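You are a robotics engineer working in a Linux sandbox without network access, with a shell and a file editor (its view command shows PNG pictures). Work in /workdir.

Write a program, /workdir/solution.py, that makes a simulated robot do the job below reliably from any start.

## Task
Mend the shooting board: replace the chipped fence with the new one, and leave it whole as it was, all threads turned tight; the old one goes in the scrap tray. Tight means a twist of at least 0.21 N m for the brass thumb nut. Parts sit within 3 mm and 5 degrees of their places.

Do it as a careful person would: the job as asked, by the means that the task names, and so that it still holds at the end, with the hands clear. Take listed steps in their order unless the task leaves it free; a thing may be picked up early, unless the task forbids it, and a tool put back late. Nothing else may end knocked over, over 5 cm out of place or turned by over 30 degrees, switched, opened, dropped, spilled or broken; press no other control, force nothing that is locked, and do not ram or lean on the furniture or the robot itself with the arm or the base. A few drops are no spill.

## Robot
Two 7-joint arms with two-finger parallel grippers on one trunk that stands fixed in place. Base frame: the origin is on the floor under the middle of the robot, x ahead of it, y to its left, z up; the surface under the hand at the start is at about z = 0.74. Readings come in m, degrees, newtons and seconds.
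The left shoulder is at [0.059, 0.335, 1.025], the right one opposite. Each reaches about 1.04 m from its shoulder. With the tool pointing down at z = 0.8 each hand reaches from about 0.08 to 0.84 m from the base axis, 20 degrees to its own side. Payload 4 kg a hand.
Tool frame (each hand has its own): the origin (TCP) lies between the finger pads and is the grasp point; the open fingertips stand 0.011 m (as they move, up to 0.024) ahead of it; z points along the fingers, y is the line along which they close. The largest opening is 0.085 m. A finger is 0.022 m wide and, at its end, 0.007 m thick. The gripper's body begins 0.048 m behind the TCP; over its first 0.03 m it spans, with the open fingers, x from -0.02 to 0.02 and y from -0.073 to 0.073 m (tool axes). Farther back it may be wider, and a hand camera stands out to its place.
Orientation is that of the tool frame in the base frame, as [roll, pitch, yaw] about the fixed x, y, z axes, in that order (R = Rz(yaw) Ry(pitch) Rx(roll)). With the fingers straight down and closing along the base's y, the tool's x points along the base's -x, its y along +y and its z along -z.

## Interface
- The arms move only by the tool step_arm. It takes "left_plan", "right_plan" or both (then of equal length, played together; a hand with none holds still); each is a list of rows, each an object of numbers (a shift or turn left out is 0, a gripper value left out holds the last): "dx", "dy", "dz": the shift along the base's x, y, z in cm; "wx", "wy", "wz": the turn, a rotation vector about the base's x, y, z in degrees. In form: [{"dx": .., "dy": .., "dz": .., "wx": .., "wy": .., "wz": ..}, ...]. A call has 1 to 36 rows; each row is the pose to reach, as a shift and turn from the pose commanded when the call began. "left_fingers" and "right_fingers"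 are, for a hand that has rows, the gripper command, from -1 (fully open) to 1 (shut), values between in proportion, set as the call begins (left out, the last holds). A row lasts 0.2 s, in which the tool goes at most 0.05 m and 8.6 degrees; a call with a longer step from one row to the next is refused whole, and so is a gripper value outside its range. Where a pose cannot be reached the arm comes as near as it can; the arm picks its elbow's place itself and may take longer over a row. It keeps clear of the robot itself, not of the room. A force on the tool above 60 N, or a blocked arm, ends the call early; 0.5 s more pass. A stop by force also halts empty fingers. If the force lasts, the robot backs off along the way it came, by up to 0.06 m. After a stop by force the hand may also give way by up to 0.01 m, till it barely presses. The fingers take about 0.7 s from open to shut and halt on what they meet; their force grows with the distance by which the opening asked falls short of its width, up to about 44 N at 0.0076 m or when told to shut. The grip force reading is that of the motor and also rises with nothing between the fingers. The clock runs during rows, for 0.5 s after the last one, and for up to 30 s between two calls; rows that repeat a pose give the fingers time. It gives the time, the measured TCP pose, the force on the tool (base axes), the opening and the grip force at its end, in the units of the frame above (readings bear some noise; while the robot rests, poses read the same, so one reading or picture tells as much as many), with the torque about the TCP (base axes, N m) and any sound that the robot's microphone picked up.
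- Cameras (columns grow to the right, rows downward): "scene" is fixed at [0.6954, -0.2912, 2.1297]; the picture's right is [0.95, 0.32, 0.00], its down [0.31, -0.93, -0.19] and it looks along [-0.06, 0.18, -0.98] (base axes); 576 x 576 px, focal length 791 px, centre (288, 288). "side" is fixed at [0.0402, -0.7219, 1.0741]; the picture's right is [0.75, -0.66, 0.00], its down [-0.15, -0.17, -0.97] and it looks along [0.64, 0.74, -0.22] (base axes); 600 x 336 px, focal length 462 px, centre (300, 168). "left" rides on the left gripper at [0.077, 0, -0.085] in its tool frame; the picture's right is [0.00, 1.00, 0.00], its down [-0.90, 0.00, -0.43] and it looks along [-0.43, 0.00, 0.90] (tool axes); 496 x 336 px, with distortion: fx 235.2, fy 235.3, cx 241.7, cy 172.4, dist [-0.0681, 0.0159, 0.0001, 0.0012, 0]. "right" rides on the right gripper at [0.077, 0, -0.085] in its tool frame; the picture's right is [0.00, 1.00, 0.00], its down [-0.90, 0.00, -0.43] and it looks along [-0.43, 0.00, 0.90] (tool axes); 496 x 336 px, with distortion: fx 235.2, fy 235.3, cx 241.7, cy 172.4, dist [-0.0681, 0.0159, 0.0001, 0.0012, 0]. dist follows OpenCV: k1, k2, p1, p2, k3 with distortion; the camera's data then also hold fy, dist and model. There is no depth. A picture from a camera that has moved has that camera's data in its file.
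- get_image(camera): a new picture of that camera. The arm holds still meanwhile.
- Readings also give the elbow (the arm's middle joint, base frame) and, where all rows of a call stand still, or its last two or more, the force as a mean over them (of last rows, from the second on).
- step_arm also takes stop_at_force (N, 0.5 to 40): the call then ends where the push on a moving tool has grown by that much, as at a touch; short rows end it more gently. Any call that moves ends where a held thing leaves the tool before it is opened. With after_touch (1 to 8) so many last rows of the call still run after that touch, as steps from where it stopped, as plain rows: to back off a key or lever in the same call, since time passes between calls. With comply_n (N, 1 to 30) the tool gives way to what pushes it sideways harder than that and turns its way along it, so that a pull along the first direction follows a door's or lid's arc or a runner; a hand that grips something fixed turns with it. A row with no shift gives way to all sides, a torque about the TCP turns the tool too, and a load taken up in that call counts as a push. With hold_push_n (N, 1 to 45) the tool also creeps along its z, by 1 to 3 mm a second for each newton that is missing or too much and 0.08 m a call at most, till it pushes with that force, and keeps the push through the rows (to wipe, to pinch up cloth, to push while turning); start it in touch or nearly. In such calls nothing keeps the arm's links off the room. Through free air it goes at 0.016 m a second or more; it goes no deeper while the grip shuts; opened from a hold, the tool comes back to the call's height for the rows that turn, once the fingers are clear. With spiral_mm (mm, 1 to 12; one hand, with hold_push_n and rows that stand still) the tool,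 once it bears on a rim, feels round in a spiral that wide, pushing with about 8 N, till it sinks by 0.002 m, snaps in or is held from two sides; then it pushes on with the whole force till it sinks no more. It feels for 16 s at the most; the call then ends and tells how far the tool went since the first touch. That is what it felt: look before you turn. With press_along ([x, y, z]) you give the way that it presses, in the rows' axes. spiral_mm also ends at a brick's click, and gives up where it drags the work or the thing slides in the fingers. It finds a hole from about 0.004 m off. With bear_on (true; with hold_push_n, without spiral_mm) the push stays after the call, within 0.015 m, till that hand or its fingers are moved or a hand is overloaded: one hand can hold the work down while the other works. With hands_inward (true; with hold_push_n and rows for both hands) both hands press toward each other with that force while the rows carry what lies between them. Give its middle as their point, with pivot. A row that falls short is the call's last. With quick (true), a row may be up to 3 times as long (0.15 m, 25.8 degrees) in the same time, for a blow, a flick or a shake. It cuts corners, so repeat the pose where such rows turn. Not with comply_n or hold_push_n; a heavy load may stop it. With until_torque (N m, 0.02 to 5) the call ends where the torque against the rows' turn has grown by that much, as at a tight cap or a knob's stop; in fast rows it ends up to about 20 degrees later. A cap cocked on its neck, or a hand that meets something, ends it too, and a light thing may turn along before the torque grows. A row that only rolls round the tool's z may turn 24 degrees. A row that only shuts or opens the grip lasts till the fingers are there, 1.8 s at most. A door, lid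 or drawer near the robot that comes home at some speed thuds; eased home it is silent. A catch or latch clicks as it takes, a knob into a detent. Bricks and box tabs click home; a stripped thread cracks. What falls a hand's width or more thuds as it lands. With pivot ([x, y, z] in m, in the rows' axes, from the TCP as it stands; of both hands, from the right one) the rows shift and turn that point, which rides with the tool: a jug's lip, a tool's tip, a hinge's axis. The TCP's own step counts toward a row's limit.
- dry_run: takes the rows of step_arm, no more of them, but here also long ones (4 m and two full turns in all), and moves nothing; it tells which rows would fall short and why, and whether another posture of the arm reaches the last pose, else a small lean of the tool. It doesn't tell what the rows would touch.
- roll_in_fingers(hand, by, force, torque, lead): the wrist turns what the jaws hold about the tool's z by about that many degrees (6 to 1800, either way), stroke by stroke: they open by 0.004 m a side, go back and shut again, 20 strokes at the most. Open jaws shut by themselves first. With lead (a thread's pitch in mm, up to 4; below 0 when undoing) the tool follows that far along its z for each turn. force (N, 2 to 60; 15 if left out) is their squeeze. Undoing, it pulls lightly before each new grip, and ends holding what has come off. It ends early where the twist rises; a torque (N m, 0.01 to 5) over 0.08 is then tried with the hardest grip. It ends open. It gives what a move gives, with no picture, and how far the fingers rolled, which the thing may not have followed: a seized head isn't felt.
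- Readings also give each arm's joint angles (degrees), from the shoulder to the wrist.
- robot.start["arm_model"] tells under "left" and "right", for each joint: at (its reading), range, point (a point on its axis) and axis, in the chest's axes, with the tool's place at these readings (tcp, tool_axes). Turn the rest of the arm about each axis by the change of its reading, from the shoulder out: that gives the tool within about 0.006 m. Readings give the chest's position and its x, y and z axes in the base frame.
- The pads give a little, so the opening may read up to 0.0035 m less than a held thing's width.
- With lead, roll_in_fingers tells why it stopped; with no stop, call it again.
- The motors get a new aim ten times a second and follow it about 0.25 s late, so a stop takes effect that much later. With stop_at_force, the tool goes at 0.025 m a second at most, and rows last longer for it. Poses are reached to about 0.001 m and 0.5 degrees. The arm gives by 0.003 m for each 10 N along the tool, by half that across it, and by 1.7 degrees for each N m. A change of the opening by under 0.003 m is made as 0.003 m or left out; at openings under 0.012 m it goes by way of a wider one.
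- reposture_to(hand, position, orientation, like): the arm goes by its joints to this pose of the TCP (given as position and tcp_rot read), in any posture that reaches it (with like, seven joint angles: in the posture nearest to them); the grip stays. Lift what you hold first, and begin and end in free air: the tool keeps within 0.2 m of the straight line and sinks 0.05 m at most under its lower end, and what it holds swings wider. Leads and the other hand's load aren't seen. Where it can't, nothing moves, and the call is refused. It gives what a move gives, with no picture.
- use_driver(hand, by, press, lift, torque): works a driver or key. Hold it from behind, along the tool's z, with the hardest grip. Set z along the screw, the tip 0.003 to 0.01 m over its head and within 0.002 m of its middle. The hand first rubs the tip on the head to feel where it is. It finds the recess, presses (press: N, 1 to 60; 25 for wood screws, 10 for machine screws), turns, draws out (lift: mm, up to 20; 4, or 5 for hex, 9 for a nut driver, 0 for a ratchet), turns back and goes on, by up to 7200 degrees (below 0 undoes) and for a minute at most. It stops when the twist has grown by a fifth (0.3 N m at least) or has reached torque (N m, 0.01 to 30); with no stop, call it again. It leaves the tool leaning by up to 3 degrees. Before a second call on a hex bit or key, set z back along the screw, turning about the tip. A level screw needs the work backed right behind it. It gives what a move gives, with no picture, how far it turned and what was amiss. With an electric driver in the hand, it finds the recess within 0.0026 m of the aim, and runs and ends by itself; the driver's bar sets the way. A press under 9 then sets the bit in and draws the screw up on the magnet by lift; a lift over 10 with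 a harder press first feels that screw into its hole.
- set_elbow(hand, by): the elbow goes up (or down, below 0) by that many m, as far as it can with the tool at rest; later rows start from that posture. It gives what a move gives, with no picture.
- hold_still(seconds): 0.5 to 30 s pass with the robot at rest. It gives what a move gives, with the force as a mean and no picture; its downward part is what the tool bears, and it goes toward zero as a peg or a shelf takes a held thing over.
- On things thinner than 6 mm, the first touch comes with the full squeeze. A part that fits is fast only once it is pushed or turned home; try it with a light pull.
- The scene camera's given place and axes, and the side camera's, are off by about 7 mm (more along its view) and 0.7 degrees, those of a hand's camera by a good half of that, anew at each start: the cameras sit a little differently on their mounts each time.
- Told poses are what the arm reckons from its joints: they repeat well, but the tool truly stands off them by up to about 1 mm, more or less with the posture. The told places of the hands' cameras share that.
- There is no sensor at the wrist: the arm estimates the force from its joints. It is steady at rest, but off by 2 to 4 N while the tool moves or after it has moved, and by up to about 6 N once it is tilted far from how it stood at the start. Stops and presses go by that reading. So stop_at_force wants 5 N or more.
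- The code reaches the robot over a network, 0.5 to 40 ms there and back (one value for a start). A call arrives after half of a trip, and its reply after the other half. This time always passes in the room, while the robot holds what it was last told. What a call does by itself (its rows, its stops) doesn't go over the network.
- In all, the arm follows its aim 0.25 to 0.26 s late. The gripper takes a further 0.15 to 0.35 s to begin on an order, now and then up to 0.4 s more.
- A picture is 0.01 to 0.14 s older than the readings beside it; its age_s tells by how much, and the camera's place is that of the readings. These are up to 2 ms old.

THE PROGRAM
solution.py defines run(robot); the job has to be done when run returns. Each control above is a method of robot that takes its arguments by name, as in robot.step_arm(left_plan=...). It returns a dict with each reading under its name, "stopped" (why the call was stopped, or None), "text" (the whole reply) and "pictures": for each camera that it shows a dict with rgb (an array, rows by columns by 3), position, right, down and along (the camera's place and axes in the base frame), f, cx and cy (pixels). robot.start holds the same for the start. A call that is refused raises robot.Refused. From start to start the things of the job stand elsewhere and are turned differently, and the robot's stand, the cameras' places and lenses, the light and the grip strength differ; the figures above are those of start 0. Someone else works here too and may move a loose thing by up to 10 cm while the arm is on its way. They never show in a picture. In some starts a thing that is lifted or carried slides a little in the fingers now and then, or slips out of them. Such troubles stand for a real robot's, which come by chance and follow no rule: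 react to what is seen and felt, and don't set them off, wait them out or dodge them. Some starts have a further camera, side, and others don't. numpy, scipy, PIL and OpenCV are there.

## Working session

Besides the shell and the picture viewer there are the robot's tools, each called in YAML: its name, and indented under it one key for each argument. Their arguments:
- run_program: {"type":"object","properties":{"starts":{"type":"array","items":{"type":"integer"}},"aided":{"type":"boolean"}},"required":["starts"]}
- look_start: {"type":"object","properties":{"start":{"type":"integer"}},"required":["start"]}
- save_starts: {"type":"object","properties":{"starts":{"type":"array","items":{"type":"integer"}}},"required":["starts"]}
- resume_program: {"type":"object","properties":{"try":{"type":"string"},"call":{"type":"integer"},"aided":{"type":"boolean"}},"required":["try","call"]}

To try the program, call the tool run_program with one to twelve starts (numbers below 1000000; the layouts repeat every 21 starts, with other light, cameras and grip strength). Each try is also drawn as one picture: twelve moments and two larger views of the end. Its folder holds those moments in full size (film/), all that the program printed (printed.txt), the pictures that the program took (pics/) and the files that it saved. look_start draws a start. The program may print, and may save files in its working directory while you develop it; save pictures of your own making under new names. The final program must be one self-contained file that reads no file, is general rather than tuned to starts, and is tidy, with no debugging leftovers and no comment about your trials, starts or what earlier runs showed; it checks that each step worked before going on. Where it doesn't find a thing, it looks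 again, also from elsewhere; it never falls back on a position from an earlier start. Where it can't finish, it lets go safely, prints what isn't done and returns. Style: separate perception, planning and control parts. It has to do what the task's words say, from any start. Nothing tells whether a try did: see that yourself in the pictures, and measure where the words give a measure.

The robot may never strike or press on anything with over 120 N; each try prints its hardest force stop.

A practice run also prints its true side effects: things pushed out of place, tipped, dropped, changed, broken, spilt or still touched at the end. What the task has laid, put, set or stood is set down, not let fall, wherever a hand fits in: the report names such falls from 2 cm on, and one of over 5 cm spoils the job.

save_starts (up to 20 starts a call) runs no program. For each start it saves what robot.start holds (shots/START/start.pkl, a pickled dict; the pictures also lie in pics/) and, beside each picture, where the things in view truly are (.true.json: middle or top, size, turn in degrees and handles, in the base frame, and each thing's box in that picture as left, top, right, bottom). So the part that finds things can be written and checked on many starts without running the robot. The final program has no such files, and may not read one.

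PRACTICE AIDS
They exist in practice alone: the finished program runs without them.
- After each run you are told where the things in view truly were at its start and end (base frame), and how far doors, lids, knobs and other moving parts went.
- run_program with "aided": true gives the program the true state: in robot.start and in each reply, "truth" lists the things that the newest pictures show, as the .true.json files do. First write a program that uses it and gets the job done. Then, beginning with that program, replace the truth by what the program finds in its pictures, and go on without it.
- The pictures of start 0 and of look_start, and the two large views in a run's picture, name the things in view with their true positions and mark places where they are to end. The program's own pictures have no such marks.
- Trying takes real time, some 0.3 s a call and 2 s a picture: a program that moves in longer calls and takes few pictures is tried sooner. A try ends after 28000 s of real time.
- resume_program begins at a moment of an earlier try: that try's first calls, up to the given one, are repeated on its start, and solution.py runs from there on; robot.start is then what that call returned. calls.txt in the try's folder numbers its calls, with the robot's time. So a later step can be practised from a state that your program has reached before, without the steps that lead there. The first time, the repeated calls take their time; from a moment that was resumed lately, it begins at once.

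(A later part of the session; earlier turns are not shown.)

```bash
cd /workdir && awk '/==== lay the chipped/{f=1} f' runs/044_start146/log.txt | cut -c1-200 | head -50; grep -n "^def resting_like" -A18 src/p2_perception.py; grep -n "^def calibrate_mount" -A30 src/p2_perception.py; grep -h " mount " runs/042*/log.txt runs/044*/log.txt | awk 'NR%2==0' | cut -c1-120
```

```text
==== lay the chipped fence in the scrap tray at call 213 t=429 real=430
 214 436s r travel<park<scrap n17 p[384.4,-333.8,1035.3] h0 e[0.3,0.2,-0.2,-0.1,0.1,0.1] F[0.8,0.8,-0.1] Tz0.0 o85.1/0 q[52,43,99,95,-31,102,49]  
 215 437s r move<unwind<park n2 p[384.7,-333.7,1035.2] h0 e[0.4,0.2,-0.3,-0.0,0.1,0.1] F[0.8,0.8,0.0] Tz0.0 o85.1/0 q[52,43,99,95,-31,102,49]  
 216 REPOSTURE time: 442.0 left_position: [0.3841, 0.3356, 1.0355] left_tcp_rot: [179.8, 15.0, 0.0] left_force: [0.4, -1.3, 0.3] left_ft_torque: [0.08, 0.13, -0.19]  [-0.2, 14.6, 0.7, 93.5, 0.0, 87.0,
 217 446s l travel<calibrate<scrap n20 p[685.3,47.7,890.7] h230 e[-0.1,-0.5,-0.3,0.1,0.2,0.1] F[-1.7,1.0,0.7] Tz-0.14 o85.1/0 q[18,64,-28,29,25,88,98]  
 218 PIC left new[748,-388,752]/-145/0 bar[720,-201,779]/-90/0 nut[682,-66,780]/-37/0 nut[752,-66,780]/22/0 chi[721,5,784]/-90/0 board[690,-65,781]/-90/0 tray[695,197,756]/-90/0
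 219 450s l travel<calibrate<scrap n16 p[604.7,15.1,891.3] h-31 e[0.4,0.7,0.3,0.0,0.2,-0.2] F[1.1,-1.4,-0.6] Tz-0.09 o85.1/0 q[25,51,-10,54,8,74,-3]  
 220 PIC left new[748,-388,752]/-145/0 bar[720,-201,779]/-90/0 nut[682,-66,780]/-37/0 nut[752,-66,780]/22/0 chi[721,5,784]/-90/0 board[690,-65,781]/-90/0 tray[695,197,756]/-90/0
 221 454s l travel<calibrate<scrap n16 p[613.7,-73.0,890.7] h69 e[-0.3,-0.2,-0.3,0.0,0.0,-0.3] F[0.7,-0.3,-0.4] Tz0.01 o85.1/0 q[38,61,9,32,-8,86,-102]  
 222 PIC left new[748,-388,752]/-145/0 bar[720,-201,779]/-90/0 nut[682,-66,780]/-37/0 nut[752,-66,780]/22/0 chi[721,5,784]/-90/0 board[690,-65,781]/-90/0 tray[695,197,756]/-90/0
       mount [1.61, -9.22, 0.95, 0.04, -0.49, 0.12] [689.9, -64.6, 740.0] -0.07 misfit 2.4
       mount [1.46, -9.2, 0.96, 0.24, -0.39, -0.12] [690.3, -65.3, 740.0] 0.18 misfit 0.9
 223 458s l travel<find<scrap n10 p[693.2,198.0,892.3] h0 e[0.5,0.2,0.3,0.1,-0.1,0.2] F[0.3,-0.5,0.2] Tz-0.04 o85.1/0 q[9,54,-6,48,5,77,-14]  
 224 PIC left new[748,-388,752]/-145/0 bar[720,-201,779]/-90/0 nut[682,-66,780]/-37/0 nut[752,-66,780]/22/0 chi[721,5,784]/-90/0 tray[695,197,756]/-90/0 board[690,-65,781]/-90/0
       fit see_lying scrap tray s0.96 c0.82/0.00 m[695.3,195.9,756.2] y0.1 t0 d[2.5,-1.9,0.2,0.1,0.2,0.2]
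 225 460s l travel<find<scrap n6 p[689.6,3.5,904.6] h0 e[-0.5,-0.7,0.2,-0.0,0.1,-0.1] F[1.1,-1.2,-0.9] Tz0.05 o64.4/0 q[28,58,-3,37,6,77,-30]  
 226 PIC left new[748,-388,752]/-145/0 bar[720,-201,779]/-90/0 nut[682,-66,780]/-37/0 nut[752,-66,780]/22/0 chi[721,5,784]/-90/0 board[690,-65,781]/-90/0 tray[695,197,756]/-90/0
       fit is_seen_at chipped fence s0.15 c0.00/0.01 m[720.7,-135.9,783.3] y-0.1 t0 d[0.3,-0.7,-0.7,0.0,-0.4,-0.3]
       fit see_lying chipped fence s0.12 c0.68/0.07 m[698.6,3.7,848.3] y0.1 t90 d[-1.4,-0.5,14.2,-0.0,-0.6,0.0]
       fit settled chipped fence s0.13 c0.66/0.43 m[674.3,2.6,790.8] y0.0 t90 d[1.1,-1.5,-0.2,0.0,0.0,-0.1]
       fit settled chipped fence s0.95 c0.99/0.02 m[721.2,4.4,783.7] y0.1 t0 d[-0.1,-0.0,-0.3,0.0,0.1,-0.0]
       discover chipped fence s0.95 c0.99/0.02 m[721.2,4.4,784.0] y0.1 t0 0.8s
 227 462s l travel<find<scrap n3 p[711.4,4.5,854.0] h0 e[0.0,0.1,-0.3,-0.0,0.2,-0.0] F[0.8,-0.4,0.5] Tz0.12 o64.4/0 q[27,64,-3,33,6,75,-29]  
 228 PIC left new[748,-388,752]/-145/0 bar[720,-201,779]/-90/0 nut[682,-66,780]/-37/0 nut[752,-66,780]/22/0 chi[721,5,784]/-90/0 board[690,-65,781]/-90/0 tray[695,197,756]/-90/0
       fit is_seen_at chipped fence s0.07 c0.01/0.00 m[720.4,-136.4,784.3] y0.3 t0 d[-0.1,-1.2,0.3,-0.0,0.2,0.2]
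       fit see_lying chipped fence s0.95 c0.62/0.22 m[721.2,4.4,784.0] y0.2 t0 d[-0.1,-0.1,0.0,-0.0,0.3,0.0]
       fit settled chipped fence s0.95 c0.62/0.22 m[721.2,4.4,784.0] y0.2 t0 d[-0.1,-0.0,0.0,-0.0,0.3,0.0]
       fit settled chipped fence s0.20 c0.56/0.43 m[685.7,3.2,790.9] y0.0 t90 d[-0.5,-0.8,-0.1,0.0,0.0,-0.1]
       discover chipped fence s0.94 c0.66/0.02 m[712.1,4.0,830.9] y0.1 t89 2.7s
 229 466s l travel<find<scrap n3 p[702.3,4.1,901.6] h0 e[0.1,0.2,0.4,-0.1,-0.0,-0.1] F[0.6,0.0,0.3] Tz-0.02 o64.4/0 q[27,61,-2,32,6,79,-29]  
 230 PIC left new[748,-388,752]/-145/0 bar[720,-201,779]/-90/0 nut[682,-66,780]/-37/0 nut[752,-66,780]/22/0 chi[721,5,784]/-90/0 board[690,-65,781]/-90/0 tray[695,197,756]/-90/0
       fit is_seen_at chipped fence s0.14 c0.02/0.01 m[720.3,-135.9,783.9] y0.2 t0 d[-0.2,-0.7,-0.1,0.0,-0.1,0.0]
       fit see_lying chipped fence s0.71 c0.73/0.02 m[708.7,3.8,848.0] y0.1 t89 d[-3.4,-0.1,17.1,-0.0,-0.5,-0.1]
       fit settled chipped fence s0.12 c0.69/0.43 m[681.6,2.4,792.1] y0.3 t90 d[-0.6,-1.5,1.1,0.0,0.1,0.3]
       fit settled chipped fence s0.93 c0.98/0.06 m[721.1,4.3,784.4] y0.1 t0 d[0.1,-0.0,0.4,0.0,0.1,-0.0]
       discover chipped fence s0.93 c0.98/0.06 m[721.0,4.3,784.0] y0.1 t0 0.8s
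 231 468s l travel<find<scrap n3 p[711.8,4.7,854.4] h0 e[0.7,0.4,0.1,-0.1,-0.0,0.0] F[0.5,0.0,-2.0] Tz-0.03 o64.4/0 q[27,64,-2,34,6,74,-29]  
 232 PIC left new[748,-388,752]/-145/0 bar[720,-201,779]/-90/0 nut[682,-66,780]/-37/0 nut[752,-66,780]/22/0 chi[721,5,784]/-90/0 board[690,-65,781]/-90/0 tray[695,197,756]/-90/0
       fit is_seen_at chipped fence s0.32 c0.00/0.00 m[718.4,-137.2,782.7] y0.3 t0 d[-2.1,-2.0,-1.3,0.3,-0.2,0.1]
       fit see_lying chipped fence s0.93 c0.60/0.21 m[721.4,4.2,784.3] y0.2 t0 d[0.4,-0.1,0.3,0.0,0.1,0.1]
       fit settled chipped fence s0.93 c0.60/0.21 m[721.4,4.2,784.3] y0.2 t0 d[0.1,-0.0,0.3,0.0,0.1,0.0]
       fit settled chipped fence s0.26 c0.55/0.54 m[686.4,3.1,791.6] y0.3 t90 d[-0.1,-0.7,0.6,0.0,-0.0,0.1]
       discover chipped fence s0.91 c0.65/0.03 m[712.3,3.9,831.2] y0.1 t89 2.7s
 233 472s l travel<find<scrap n3 p[702.2,3.7,901.5] h0 e[-0.2,-0.2,-0.0,0.2,-0.1,-0.1] F[0.6,-0.6,-0.5] Tz-0.07 o64.4/0 q[27,61,-2,32,6,79,-29]  
 234 PIC left new[748,-388,752]/-145/0 bar[720,-201,779]/-90/0 nut[682,-66,780]/-37/0 nut[752,-66,780]/22/0 chi[721,5,784]/-90/0 board[690,-65,781]/-90/0 tray[695,197,756]/-90/0
       fit is_seen_at chipped fence s0.16 c0.02/0.01 m[720.5,-136.4,784.1] y0.3 t0 d[0.0,-1.2,0.1,0.0,-0.0,0.1]
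       fit see_lying chipped fence s0.69 c0.73/0.02 m[708.8,3.5,847.5] y0.1 t89 d[-3.5,-0.4,16.3,-0.0,-0.4,-0.0]
       fit settled chipped fence s0.06 c0.69/0.52 m[682.2,2.7,791.3] y0.0 t90 d[-0.4,-1.1,0.3,0.0,0.0,-0.1]
       fit settled chipped fence s0.93 c0.98/0.03 m[721.2,4.3,784.4] y0.1 t0 d[0.0,-0.0,0.4,0.0,0.1,-0.0]
       discover chipped fence s0.93 c0.98/0.03 m[721.1,4.3,784.0] y0.1 t0 0.7s
341:def resting_like(kind, frame, eye, terrain):
342-    """The pose of rest that looks most like this one from eye. On a stud or a brink the height stays as seen."""
343-    if kind is NUT:
344-        tilt = min(NUT_TILTS, key=lambda rest: abs(rest - tilt_of(frame)))
345-        attitude = spin("z", bearing(frame[:, 2])) @ spin("y", tilt)
346-    else:
347-        attitude = spin("z", yaw_of(frame)) @ spin("x", 90 * (abs(frame[2, 1]) > abs(frame[2, 2])))
348-    middle, rest = transform(frame, kind.middle), turned_about(frame, kind.middle, attitude)
349-    low, high = (terrain.heights([middle], margin)[0] for margin in (-0.005, 0.003))
350-    return displaced(rest, (middle - eye) / (middle - eye)[2] * (low - kind.lowest_z(rest)) * (low == high))
351-
352-
353-def settled(view, kind, fit, others):
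354-    """The fit made again for a part at rest on what is under it, unless the part is seen to be propped up."""
355-    if not kind.falls:
356-        return fit
357-    eye, terrain = place_of(view.camera), Terrain(others)
358-    guess = resting_like(kind, fit.frame, eye, terrain)
359-    rest = fit_pose(view, kind, guess, np.repeat([0.002, 0.5], 3), others, reaches=(5, 3, 2, 2))
403:def calibrate_mount(views, fits):
404-    """How a hand's camera really sits, from the board's fitted pose in views from several sides.
405-
406-    Returns the correction to the camera's told pose, the board's pose and the largest misfit left.
407-    """
408-    noise = np.diag(np.repeat([0.0005, 0.1], 3) ** 2)
409-    sightings = [(view.told, inverse(view.camera) @ fit.frame, np.linalg.cholesky(9 * fit.covariance + noise))
410-                 for view, fit in zip(views, fits)]
411-
412-    def unpack(values):
413-        return displaced(np.eye(4), values[:6]), level(values[6], values[7], TABLE_Z, values[8])
414-
415-    def misfits(values):
416-        mount, board = unpack(values)
417-        errors = [np.linalg.solve(spread, difference(told @ mount @ seen, board)) for told, seen, spread in sightings]
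418-        return np.concatenate(errors + [values[:6] / np.repeat([0.005, 0.5], 3)])
419-
420-    first = best_fit(fits).frame
421-    start = np.concatenate([np.zeros(6), first[:2, 3], [yaw_of(first)]])
422-    result = least_squares(misfits, start, x_scale=[0.001] * 3 + [0.1] * 3 + [0.001, 0.001, 0.1], loss="soft_l1",
423-                           f_scale=2)
424-    return *unpack(result.x), np.abs(result.fun[:-6]).max()
       mount [2.1, 0.01, 1.63, -0.19, 0.16, 0.07] [691.1, -114.9, 740.0] 0.12 misfit 0.5
       mount [0.4, 4.78, -8.77, 0.07, -0.21, -0.12] [690.5, -116.2, 740.0] 0.07 misfit 0.2
       mount [1.13, 2.05, -2.98, -0.26, -0.3, -0.14] [638.9, -14.1, 740.0] -0.01 misfit 0.7
       mount [0.19, -2.31, -8.54, -0.11, 0.28, 0.13] [641.0, -14.2, 740.0] 0.62 misfit 0.4
       mount [0.02, 0.27, -0.9, -0.23, 0.01, 0.0] [637.9, -65.5, 740.0] 0.38 misfit 0.3
       mount [-1.59, -0.48, 3.03, 0.16, -0.03, -0.02] [639.5, -64.5, 740.0] -0.23 misfit 0.2
       mount [-1.75, -0.95, -1.28, 0.09, 0.26, 0.12] [689.1, -64.4, 740.0] 0.16 misfit 0.4
       mount [-1.91, 0.29, -6.08, -0.03, -0.39, -0.15] [689.9, -66.1, 740.0] -0.14 misfit 0.7
       mount [2.82, 1.06, -6.9, -0.09, -0.11, -0.05] [640.5, 36.2, 740.0] -0.61 misfit 0.3
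       mount [-1.95, 1.31, -4.97, -0.4, -0.07, -0.04] [641.0, 34.8, 740.0] 0.25 misfit 0.3
       mount [-1.54, 3.03, -4.32, -0.17, -0.36, -0.16] [638.6, -63.9, 740.0] -0.01 misfit 0.3
       mount [-1.62, 0.08, -9.52, 0.18, 0.05, 0.02] [640.9, -65.7, 740.0] 0.37 misfit 0.3
       mount [-1.17, -0.74, -3.71, -0.01, -0.15, -0.07] [691.7, -15.9, 740.0] 0.03 misfit 0.2
       mount [1.93, -3.33, -1.29, 0.27, -0.05, -0.02] [690.0, -15.5, 740.0] -0.09 misfit 0.3
       mount [0.84, 5.4, 1.35, 0.05, -0.0, -0.0] [589.4, 33.5, 740.0] -0.14 misfit 0.6
       mount [-2.46, -2.13, -2.85, -0.01, 0.02, 0.01] [590.0, 34.7, 740.0] 0.48 misfit 0.9
       mount [1.23, -4.22, -3.52, -0.02, 0.33, 0.15] [690.4, -63.4, 740.0] -0.29 misfit 0.4
       mount [2.59, 0.81, -6.86, 0.18, -0.35, -0.16] [689.7, -65.4, 740.0] -0.51 misfit 0.7
       mount [2.43, 1.01, -7.74, -0.07, 0.29, 0.13] [689.9, -66.0, 740.0] 0.26 misfit 0.3
       mount [2.32, -2.5, -3.26, 0.08, -0.14, 0.01] [688.7, -66.1, 740.0] -0.25 misfit 0.9
       mount [-1.14, 3.89, -7.95, -0.4, 0.02, 0.01] [688.0, -115.8, 740.0] 0.08 misfit 0.5
       mount [-0.89, -1.79, -6.07, -0.19, 0.31, 0.15] [691.1, -114.5, 740.0] 0.33 misfit 0.5
       mount [2.61, 3.58, 2.02, -0.13, 0.11, 0.05] [638.3, 35.4, 740.0] 0.05 misfit 0.3
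       mount [1.48, -0.31, -3.19, -0.0, 0.11, 0.05] [640.2, 36.3, 740.0] 0.49 misfit 0.3
       mount [-0.17, -0.66, 1.32, 0.26, -0.14, -0.06] [688.4, -63.7, 740.0] -0.12 misfit 0.2
       mount [1.46, -9.2, 0.96, 0.24, -0.39, -0.12] [690.3, -65.3, 740.0] 0.18 misfit 0.9
```

```bash
cd /workdir; ls; wc -l src/*; cat src/p2_perception.py
```

```text
dev
old
out
pics
runs
shots
solution.py
src
start0
  204 src/p1_geometry.py
  424 src/p2_perception.py
  261 src/p3_planning.py
  199 src/p4_control.py
  722 src/p5_job.py
 1810 total


# ======================================================================================================
# Perception
# ======================================================================================================

# Surfaces as log brightness, log red/green and log green/blue, each less that of the table top.
PALETTE = {
    "table": (0.0, 0.0, 0.0),
    "wood": (0.75, 0.165, 0.34),
    "white": (1.05, 0.02, 0.06),
    "pale": (1.05, 0.08, 0.20),
    "grey": (0.25, 0.07, 0.14),
    "brown": (0.0, 0.30, 0.25),
    "brass": (0.4, 0.23, 0.72),
    "red": (0.1, 0.85, 0.07),
}
GLARING = ("wood", "white", "pale", "brass")    # bright or shiny enough to be overexposed
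GAMMA = 2.2
PALETTE_SPREAD = np.array([0.4, 0.05, 0.07])
PALM_EDGE = 0.56             # in a hand's picture the palm begins this many focal lengths below the centre
WORK_AREA = ((0.15, 1.05), (-0.75, 0.6))
STUD_SPAN = 0.10
STUD_LINE = (0.03, -0.07)    # the middle between the studs, in the board's frame
STUD_TOP = 0.082
BOARD_TOP = 0.032
TRAY_FLOOR = 0.006
PITCH = 0.00125
COLLAR = 0.006               # height of the narrow collar under a thumb nut's head
NUT_TILTS = (0, 46, 90, 180)    # a nut rests upright, on collar and rim, on its rim or upside down


class Kind:
    """A kind of thing: its size and shape, and the turn after which it looks the same (0 if round).

    falls are the attitudes, besides the upright one, in which it is looked for after a fall.
    """

    def __init__(self, name, size, slabs, period, falls=(), middle=None, spacing=0.004):
        self.name, self.period, self.falls = name, period, falls
        self.length, self.width, self.height = size
        self.middle = UP * (middle or self.height / 2)
        self.shape = Shape(slabs, spacing)

    def resting(self, x, y, z, attitude):
        """The pose in this attitude with its middle over (x, y) and its lowest point at z."""
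        frame = pose((x, y, 0)) @ attitude @ pose(-self.middle)
        return raised(frame, z - self.lowest_z(frame))

    def lowest_z(self, frame):
        return transform(frame, self.shape.corners)[:, 2].min()


def drilled_block(name, size, colour):
    holes = [Slab(circle(0.0046, (x, 0), 16), 0, size[2]) for x in (-STUD_SPAN / 2, STUD_SPAN / 2)]
    falls = [spin("y", pitch) @ spin("x", roll) for pitch in (0, -12, 12, -25, 25) for roll in (0, 90, -35, 35)]
    return Kind(name, size, [Slab(oblong(*size[:2]), 0, size[2], colour)] + holes, 180, falls[1:], spacing=0.003)


def thumb_nut():
    slabs = [Slab(circle(0.0149), COLLAR, 0.017, "brass"), Slab(circle(0.009, corners=16), 0, COLLAR, "brass", 0.6),
             Slab(circle(0.0044, corners=16), 0, 0.017)]
    falls = [spin("y", 180)] + [spin("z", yaw) @ spin("y", tilt)
                                for tilt in NUT_TILTS[1:3] for yaw in range(0, 360, 30)]
    return Kind("thumb nut", (0.0293, 0.0293, 0.017), slabs, 0, falls, middle=0.0115)


def shooting_board():
    runway = Slab(rectangle(-0.12, -0.06, -0.165, 0.165), 0, 0.02, "white", 0.1)
    deck = Slab(rectangle(-0.06, 0.12, -0.165, 0.165), 0, BOARD_TOP, "wood")
    studs = [Slab(circle(0.004, np.add(STUD_LINE, (x, 0)), 8), BOARD_TOP, STUD_TOP, "grey", 0)
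             for x in (-STUD_SPAN / 2, STUD_SPAN / 2)]
    screws = [Slab(circle(0.004, (x, y), 10), BOARD_TOP, BOARD_TOP, weight=0.5)
              for x in (-0.04, 0.10) for y in (-0.145, 0.145)]
    return Kind("shooting board", (0.24, 0.33, BOARD_TOP), [runway, deck, *studs, *screws], 360)


def scrap_tray():
    walls = [oblong(0.23, 0.007) + (0, side * 0.0565) for side in (-1, 1)]
    walls += [oblong(0.007, 0.106) + (side * 0.1115, 0) for side in (-1, 1)]
    floor = Slab(oblong(0.23, 0.12), 0, TRAY_FLOOR, "red", 0.1)
    return Kind("scrap tray", (0.23, 0.12, 0.032), [floor] + [Slab(wall, 0, 0.032, "red") for wall in walls], 180)


BOARD, TRAY, NUT = shooting_board(), scrap_tray(), thumb_nut()
OLD_FENCE = drilled_block("chipped fence", (0.178, 0.038, 0.024), "grey")
NEW_FENCE = drilled_block("new fence", (0.178, 0.038, 0.024), "pale")
BAR = drilled_block("clamping bar", (0.144, 0.026, 0.014), "brown")


def fingertip(opening):
    """How far the fingertips stand ahead of the TCP; they swing forward as they close."""
    return np.sqrt(0.0573 ** 2 - (opening / 2 - 0.0054) ** 2) - 0.0328


def finger_slabs(opening):
    """Generous boxes round both fingers, in the tool frame."""
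    gap, tip = opening / 2, fingertip(opening)
    slabs = []
    for depth, inner, outer, back, front in ((0.011, gap, gap + 0.008, tip - 0.038, tip),
                                             (0.008, gap + 0.004, gap + 0.019, -0.06, tip - 0.014),
                                             (0.019, gap / 2 + 0.005, gap + 0.013, -0.08, tip - 0.042),
                                             (0.014, gap, gap + 0.036, -0.06, tip - 0.047),
                                             (0.014, gap, 0.075, -0.09, tip - 0.058)):
        slabs += [Slab(rectangle(-depth, depth, inner, outer), back, front),
                  Slab(rectangle(-depth, depth, -outer, -inner), back, front)]
    return slabs


def coolest_dim_tone(tones):
    """The tone of the table top, which is dim and cooler in colour than anything on it."""
    dim = tones[(tones[..., 0] > np.log(35)) & (tones[..., 0] < np.log(110))]
    if not len(dim):
        return np.array([np.log(60), 0, 0])
    warmth = dim[:, 1] + dim[:, 2]
    return np.median(dim[warmth < np.percentile(warmth, 15) + 0.1], axis=0)


class View:
    """A picture and its camera. For a hand's camera, tool and opening tell where the fingers are.

    Colours are judged against the table's; where the picture shows too little of it, against table_tone.
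    """

    def __init__(self, picture, mount=np.eye(4), tool=None, opening=None, table_tone=None):
        self.rgb = picture["rgb"].astype(np.float32)
        self.told = pose(picture["position"])
        axes = np.column_stack([picture["right"], picture["down"], picture["along"]])
        self.told[:3, :3] = Rotation.from_matrix(axes).as_matrix()
        self.camera = self.told @ mount
        self.focal = np.array([picture["f"], picture.get("fy", picture["f"])])
        self.centre = np.array([picture["cx"], picture["cy"]]) - 0.5
        self.distortion = picture.get("dist", (0, 0, 0, 0, 0))
        self.tool, self.opening = tool, opening
        red, green, blue = np.moveaxis((self.rgb / 255) ** GAMMA, 2, 0)    # blur moves no edge in linear light
        self.opponent = np.dstack([(red + green + blue) / 3, red - green, (red + green) / 2 - blue])
        smooth = cv2.GaussianBlur(self.rgb, (0, 0), 1.0) + 4
        tones = np.log(np.dstack([smooth.mean(axis=2), smooth[..., 0] / smooth[..., 1],
                                  smooth[..., 1] / smooth[..., 2]]))
        self.table_tone = coolest_dim_tone(tones)
        if table_tone is not None and (self.table_tone - table_tone)[1:].sum() > 0.06:
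            self.table_tone = table_tone
        errors = np.array([(tones - self.table_tone - tone) / PALETTE_SPREAD for tone in PALETTE.values()])
        glare = (smooth.max(axis=2) > 245) & np.isin(list(PALETTE), GLARING)[:, None, None]
        errors[glare] = np.maximum(errors[glare], 0) * (0, 1, 1)    # glare only ever takes colour away
        misfits = (errors ** 2).sum(axis=3)
        self.masks = dict(zip(PALETTE, misfits - misfits.min(axis=0) < 1.0))

    def project(self, points):
        local = transform(inverse(self.camera), points)
        depth = np.maximum(local[:, 2], 1e-3)
        x, y = np.clip(local[:, 0] / depth, -2, 2), np.clip(local[:, 1] / depth, -2, 2)
        k1, k2, p1, p2, k3 = self.distortion
        r2 = x * x + y * y
        radial = 1 + r2 * (k1 + r2 * (k2 + r2 * k3))
        return np.column_stack([x * radial + 2 * p1 * x * y + p2 * (r2 + 2 * x * x),
                                y * radial + 2 * p2 * x * y + p1 * (r2 + 2 * y * y)]) * self.focal + self.centre

    def sees(self, points, others=(), border=4):
        """Which points lie in the picture, hidden neither by the gripper nor by others, (kind, pose) pairs."""
        pixels, eye = self.project(points), place_of(self.camera)
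        seen = np.all((pixels > border) & (pixels < np.array(self.rgb.shape[1::-1]) - 1 - border), axis=1)
        if self.tool is not None:
            seen &= pixels[:, 1] < self.centre[1] + PALM_EDGE * self.focal[1]
            to_tool = inverse(self.tool)
            local = transform(to_tool, points[seen])
            seen[seen] = ~np.any([slab.blocks(transform(to_tool, eye), local, 0.001)
                                  for slab in finger_slabs(self.opening)], axis=0)
        for kind, frame in others:
            seen &= ~kind.shape.blocks(frame, eye, points, 0.0015)
        return seen

    def colour_at(self, points, colour, others=()):
        """For each point 1 if it has the colour, -1 if it has another, 0 if it cannot be seen."""
        seen = self.sees(points, others, border=1)
        column, row = np.rint(self.project(points[seen])).astype(int).T
        votes = np.zeros(len(points), np.float32)
        votes[seen] = 2.0 * self.masks[colour][row, column] - 1
        return votes

    def edge_offsets(self, pixels, normals, darkening, reach):
        """Distance along each normal to the likeliest edge within reach pixels; NaN where there is none.

        Where darkening is set, only edges count that get darker along the normal.
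        """
        steps = np.arange(-reach - 2, reach + 2.01, 0.5)
        tangents = normals[:, ::-1] * (1, -1)
        profiles = 0
        for aside in (-1, 0, 1):
            grid = ((pixels + aside * tangents)[:, None] + steps[:, None] * normals[:, None]).astype(np.float32)
            profiles = profiles + cv2.remap(self.opponent, grid[..., 0], grid[..., 1], cv2.INTER_CUBIC,
                                            borderMode=cv2.BORDER_REPLICATE) / 3
        slope = (profiles[:, 3:-1] + profiles[:, 4:] - profiles[:, 1:-3] - profiles[:, :-4]) / 3
        to_grey_levels = 255 / GAMMA * np.maximum(profiles[..., 0].mean(axis=1), 0.005) ** (1 / GAMMA - 1)
        strength = np.linalg.norm(slope, axis=2) * to_grey_levels[:, None]
        strength[darkening[:, None] & (slope[..., 0] > 0)] = 0
        before, here, after = strength[:, :-2], strength[:, 1:-1], strength[:, 2:]
        steps = steps[3:-3]
        merit = np.where((here > before) & (here >= after) & (here > 3.0),
                         np.sqrt(here) * np.exp(-(steps / reach) ** 2), 0)
        rows, best = np.arange(len(pixels)), merit.argmax(axis=1)
        before, here, after = before[rows, best], here[rows, best], after[rows, best]
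        offsets = steps[best] + 0.25 * (after - before) / np.maximum(2 * here - before - after, 1e-6)
        return np.where(merit[rows, best] > 0, offsets, np.nan)


class Fit:
    """A fitted pose and its covariance, with the shares of its lengthwise and crosswise outline that lie on
    edges, of its lit faces that have the thing's colour and of its surroundings that have it too."""

    def __init__(self, frame, covariance=np.eye(6), supports=(0.0,), colour=0.0, spill=0.0):
        self.frame, self.covariance, self.colour, self.spill = frame, covariance, colour, spill
        self.support, self.lengthwise_support = min(supports), supports[0]
        self.good = self.support > (0.6 if colour > 0.5 else 0.8)
        self.merit = self.support + 0.5 * (colour - spill)


class Outline:
    """The edge points of a thing that a camera sees, with their pixels, image normals and weights.

    At creases, which shiny brass has not, a shaded face lies beyond the edge along the normal.
    """

    def __init__(self, view, kind, frame, others):
        shape, eye = kind.shape, place_of(view.camera)
        facing = np.einsum("nfk,nk->nf", shape.faces, transform(inverse(frame), eye) - shape.points) > 0
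        keep = facing.any(axis=1) & ~(shape.rounded & facing.all(axis=1)) & (shape.weights > 0)
        points = transform(frame, shape.points[keep])
        keep[keep] = view.sees(points, others) & ~shape.blocks(frame, eye, points, -0.0003)
        facing, sharp, spans = facing[keep], shape.sharp[keep], shape.spans[keep] @ frame[:3, :3].T
        self.points = transform(frame, shape.points[keep])
        self.pixels = view.project(self.points)
        tangents = view.project(self.points + 1e-4 * shape.tangents[keep] @ frame[:3, :3].T) - self.pixels
        normals = tangents[:, ::-1] * (-1, 1) / np.maximum(np.linalg.norm(tangents, axis=1), 1e-9)[:, None]
        breadths = np.column_stack([((view.project(self.points + spans[:, face]) - self.pixels) * normals).sum(axis=1)
                                    for face in (0, 1)])
        upness = shape.faces[keep] @ frame[2, :3]
        lit = facing & (upness > 0.4)
        blurred = sharp & (facing & (np.abs(breadths) > 0.4) & (np.abs(breadths) < 3)).any(axis=1)
        self.weights = shape.weights[keep] * np.where(lit.any(axis=1), 1, 0.3) * np.where(blurred, 0.1, 1)
        self.creases = facing.all(axis=1) & (np.ptp(upness, axis=1) > 0.6) & (np.abs(breadths) >= 3).all(axis=1) \
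            & (shape.colours[keep] != "brass")
        shaded = breadths[np.arange(len(breadths)), upness.argmin(axis=1)]
        self.normals = normals * np.where(shaded < 0, -1, 1)[:, None]
        self.lengthwise = np.abs(shape.tangents[keep, 0]) > 0.7
        self._kind, self._frame, self._keep, self._lit = kind, frame, keep, lit & sharp[:, None]

    def colour_shares(self, view, others):
        """The shares of the lit faces and of the background next to them that have the thing's colours."""
        shape, frame, eye = self._kind.shape, self._frame, place_of(view.camera)
        rows, faces = np.nonzero(self._lit)
        index = np.flatnonzero(self._keep)[rows]
        inside = transform(frame, shape.points[index] + 0.15 * shape.spans[index, faces])
        beside = transform(frame, shape.points[index] + 0.004 * shape.faces[index, 1 - faces])
        free = ~shape.blocks(frame, eye, eye + 2 * (beside - eye), 0.002)
        shares = []
        for spots, colours in ((inside, shape.colours[index]), (beside[free], shape.colours[index][free])):
            votes = np.concatenate([[]] + [view.colour_at(spots[colours == colour], colour, others)
                                           for colour in set(colours)])
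            shares.append((votes > 0).sum() / max((votes != 0).sum(), 4))
        return shares


def fit_pose(view, kind, guess, spread, others=(), reaches=(10, 7, 5, 3, 2, 2)):
    """Move a thing from guess until its outline lies on the picture's edges.

    spread is how far the guess may be off: along and about the thing's own x, y and z.
    """
    axes = np.kron(np.eye(2), guess[:3, :3].T)
    prior = axes.T @ np.diag(1 / np.square(spread)) @ axes
    frame = guess
    for reach in reaches:
        outline = Outline(view, kind, frame, others)
        points, weights = outline.points, outline.weights
        if len(points) < 12:
            return Fit(frame)
        offsets = view.edge_offsets(outline.pixels, outline.normals, outline.creases, reach)
        found, offsets = np.isfinite(offsets), np.nan_to_num(offsets)
        pull = np.column_stack([((view.project(points + 1e-5 * axis) - outline.pixels) * outline.normals).sum(axis=1)
                                for axis in np.eye(3)]) / 1e-5
        jacobian = np.hstack([pull, np.radians(np.cross(points - place_of(frame), pull))])
        step, strayed = np.zeros(6), difference(frame, guess)
        for scale in (reach / 2, reach / 4, reach / 6):
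            trust = found * weights / (1 + ((offsets - jacobian @ step) / scale) ** 2) ** 2 / (reach / 3) ** 2
            covariance = np.linalg.inv(jacobian.T @ (trust[:, None] * jacobian) + prior)
            step = covariance @ (jacobian.T @ (trust * offsets) - prior @ strayed)
        frame = displaced(frame, step)
    on_edge = found & (np.abs(offsets - jacobian @ step) < 0.9)
    groups = (outline.lengthwise, ~outline.lengthwise) if kind.period else (weights > 0,)
    supports = [weights[on_edge & group].sum() / max(weights[group].sum(), 6.0) for group in groups]
    return Fit(frame, covariance, supports, *outline.colour_shares(view, others))


def best_fit(fits):
    return max(fits, key=lambda fit: fit.merit, default=Fit(None))


def in_line_with_its_like(view, kind, points, others):
    """Which points are seen in line with another thing of the same size, which is not to be taken for this one."""
    eye, in_line = place_of(view.camera), np.zeros(len(points), bool)
    for other, frame in others:
        if other.length == kind.length:
            in_line |= other.shape.blocks(frame, eye, 2 * points - eye, 0.002)
    return in_line


def likely_places(view, kind, top, others, count=3):
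    """Positions and yaws, best first, where the colours at this height match a thing seen from above."""
    cell = 0.004 if kind.width > 0.1 else 0.002
    xs, ys = np.arange(*WORK_AREA[0], cell), np.arange(*WORK_AREA[1], cell)
    grid = np.stack(np.meshgrid(xs, ys, [top], indexing="ij"), axis=-1).reshape(-1, 3)
    slabs = [slab for slab in kind.shape.solids if slab.weight > 0]
    votes = {}
    for colour in {slab.colour for slab in slabs}:
        vote = view.colour_at(grid, colour)
        vote[vote > 0] *= ~in_line_with_its_like(view, kind, grid[vote > 0], others)
        votes[colour] = vote.reshape(len(xs), len(ys))
    half = int(np.hypot(kind.length, kind.width) / 2 / cell) + 6
    best, best_yaw = np.full((len(xs), len(ys)), -np.inf), np.zeros((len(xs), len(ys)))
    for yaw in np.arange(0, max(kind.period, 1), 5.0):
        score = 0
        for colour, vote in votes.items():
            inside = np.zeros((2 * half + 1, 2 * half + 1), np.uint8)
            for slab in slabs:
                corners = slab.polygon @ spin("z", yaw)[:2, :2].T / cell + half
                if slab.colour == colour:
                    cv2.fillConvexPoly(inside, np.rint(corners[:, ::-1] * 16).astype(np.int32), 1, shift=4)
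            around = cv2.dilate(inside, np.ones((9, 9), np.uint8)) - inside
            kernel = (inside / inside.sum() - 0.5 * around / around.sum()).astype(np.float32)
            score = score + cv2.filter2D(vote, -1, kernel, borderType=cv2.BORDER_CONSTANT) / len(votes)
        best_yaw[score > best] = yaw
        best = np.maximum(best, score)
    places = []
    while len(places) < count and best.max() > max(0.1, 0.6 * places[0][2] if places else 0):
        i, j = np.unravel_index(best.argmax(), best.shape)
        places.append((np.array([xs[i], ys[j], top]), best_yaw[i, j], best.max()))
        best[np.hypot(*np.meshgrid(xs - xs[i], ys - ys[j], indexing="ij")) < max(kind.width, kind.length / 2)] = 0
    return [place[:2] for place in places]


def resting_like(kind, frame, eye, terrain):
    """The pose of rest that looks most like this one from eye. On a stud or a brink the height stays as seen."""
    if kind is NUT:
        tilt = min(NUT_TILTS, key=lambda rest: abs(rest - tilt_of(frame)))
        attitude = spin("z", bearing(frame[:, 2])) @ spin("y", tilt)
    else:
        attitude = spin("z", yaw_of(frame)) @ spin("x", 90 * (abs(frame[2, 1]) > abs(frame[2, 2])))
    middle, rest = transform(frame, kind.middle), turned_about(frame, kind.middle, attitude)
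    low, high = (terrain.heights([middle], margin)[0] for margin in (-0.005, 0.003))
    return displaced(rest, (middle - eye) / (middle - eye)[2] * (low - kind.lowest_z(rest)) * (low == high))


def settled(view, kind, fit, others):
    """The fit made again for a part at rest on what is under it, unless the part is seen to be propped up."""
    if not kind.falls:
        return fit
    eye, terrain = place_of(view.camera), Terrain(others)
    guess = resting_like(kind, fit.frame, eye, terrain)
    rest = fit_pose(view, kind, guess, np.repeat([0.002, 0.5], 3), others, reaches=(5, 3, 2, 2))
    sunk = transform(fit.frame, kind.middle)[2] < transform(guess, kind.middle)[2] - 0.004
    if sunk or rest.merit > fit.merit - 0.12:
        rest.frame = resting_like(kind, rest.frame, eye, terrain)
        return rest
    if kind is not NUT and fit.frame[2, 2] < 0:    # a block is the same either way up
        fit.frame = fit.frame @ pose(kind.middle) @ spin("x", 180) @ pose(-kind.middle)
    return fit


def discover(view, kind, others, hints=()):
    """Search a picture for a thing, however it may lie: where its colour shows, and at the places of hints.

    Returns the best fit.
    """
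    eye, terrain = place_of(view.camera), Terrain(others)

    def is_plausible(fit):
        middle = transform(fit.frame, [kind.middle])
        buried = kind.falls and terrain.rise_for(middle, -0.004) > 0.008
        return fit.colour > 0.3 and not buried and not in_line_with_its_like(view, kind, middle, others)[0]

    turn = 15 if kind is NUT else 6 if kind.falls else 1
    spread = (0.008, 0.008, 0.008, turn, turn, max(turn, 4))
    spots = [(*transform(hint, kind.middle)[:2], kind.lowest_z(hint), yaw_of(hint)) for hint in hints]
    for point, yaw in likely_places(view, kind, TABLE_Z + kind.height + 0.015 * bool(kind.falls), others):
        for height in (0, BOARD_TOP, 0.056, STUD_TOP)[:4 if kind.falls else 1]:
            x, y, _ = eye + (point - eye) * (TABLE_Z + height + kind.height - eye[2]) / (point[2] - eye[2])
            if terrain.heights([(x, y)], kind.length / 2)[0] > TABLE_Z + height - 0.015:
                spots.append((x, y, TABLE_Z + height, yaw))
    fits = []
    for attitudes in ([np.eye(4)], kind.falls):
        guesses = [kind.resting(x, y, z, spin("z", yaw) @ attitude) for x, y, z, yaw in spots for attitude in attitudes]
        pairs = [(fit_pose(view, kind, guess, spread, others), guess) for guess in guesses]
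        pairs.sort(key=lambda pair: -pair[0].lengthwise_support)
        fits += [fit for fit, _ in pairs]
        fits += [fit_pose(view, kind, guess @ pose((share * kind.length, 0, 0)), spread, others)
                 for _, guess in pairs[:3] for share in (-0.08, -0.04, 0.04, 0.08)]
        best = best_fit(filter(is_plausible, fits))
        if best.support > 0.9 and best.colour > 0.8:
            break
    return best if best.frame is None else settled(view, kind, best, others)


def calibrate_mount(views, fits):
    """How a hand's camera really sits, from the board's fitted pose in views from several sides.

    Returns the correction to the camera's told pose, the board's pose and the largest misfit left.
    """
    noise = np.diag(np.repeat([0.0005, 0.1], 3) ** 2)
    sightings = [(view.told, inverse(view.camera) @ fit.frame, np.linalg.cholesky(9 * fit.covariance + noise))
                 for view, fit in zip(views, fits)]

    def unpack(values):
        return displaced(np.eye(4), values[:6]), level(values[6], values[7], TABLE_Z, values[8])

    def misfits(values):
        mount, board = unpack(values)
        errors = [np.linalg.solve(spread, difference(told @ mount @ seen, board)) for told, seen, spread in sightings]
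        return np.concatenate(errors + [values[:6] / np.repeat([0.005, 0.5], 3)])

    first = best_fit(fits).frame
    start = np.concatenate([np.zeros(6), first[:2, 3], [yaw_of(first)]])
    result = least_squares(misfits, start, x_scale=[0.001] * 3 + [0.1] * 3 + [0.001, 0.001, 0.1], loss="soft_l1",
                           f_scale=2)
    return *unpack(result.x), np.abs(result.fun[:-6]).max()
```

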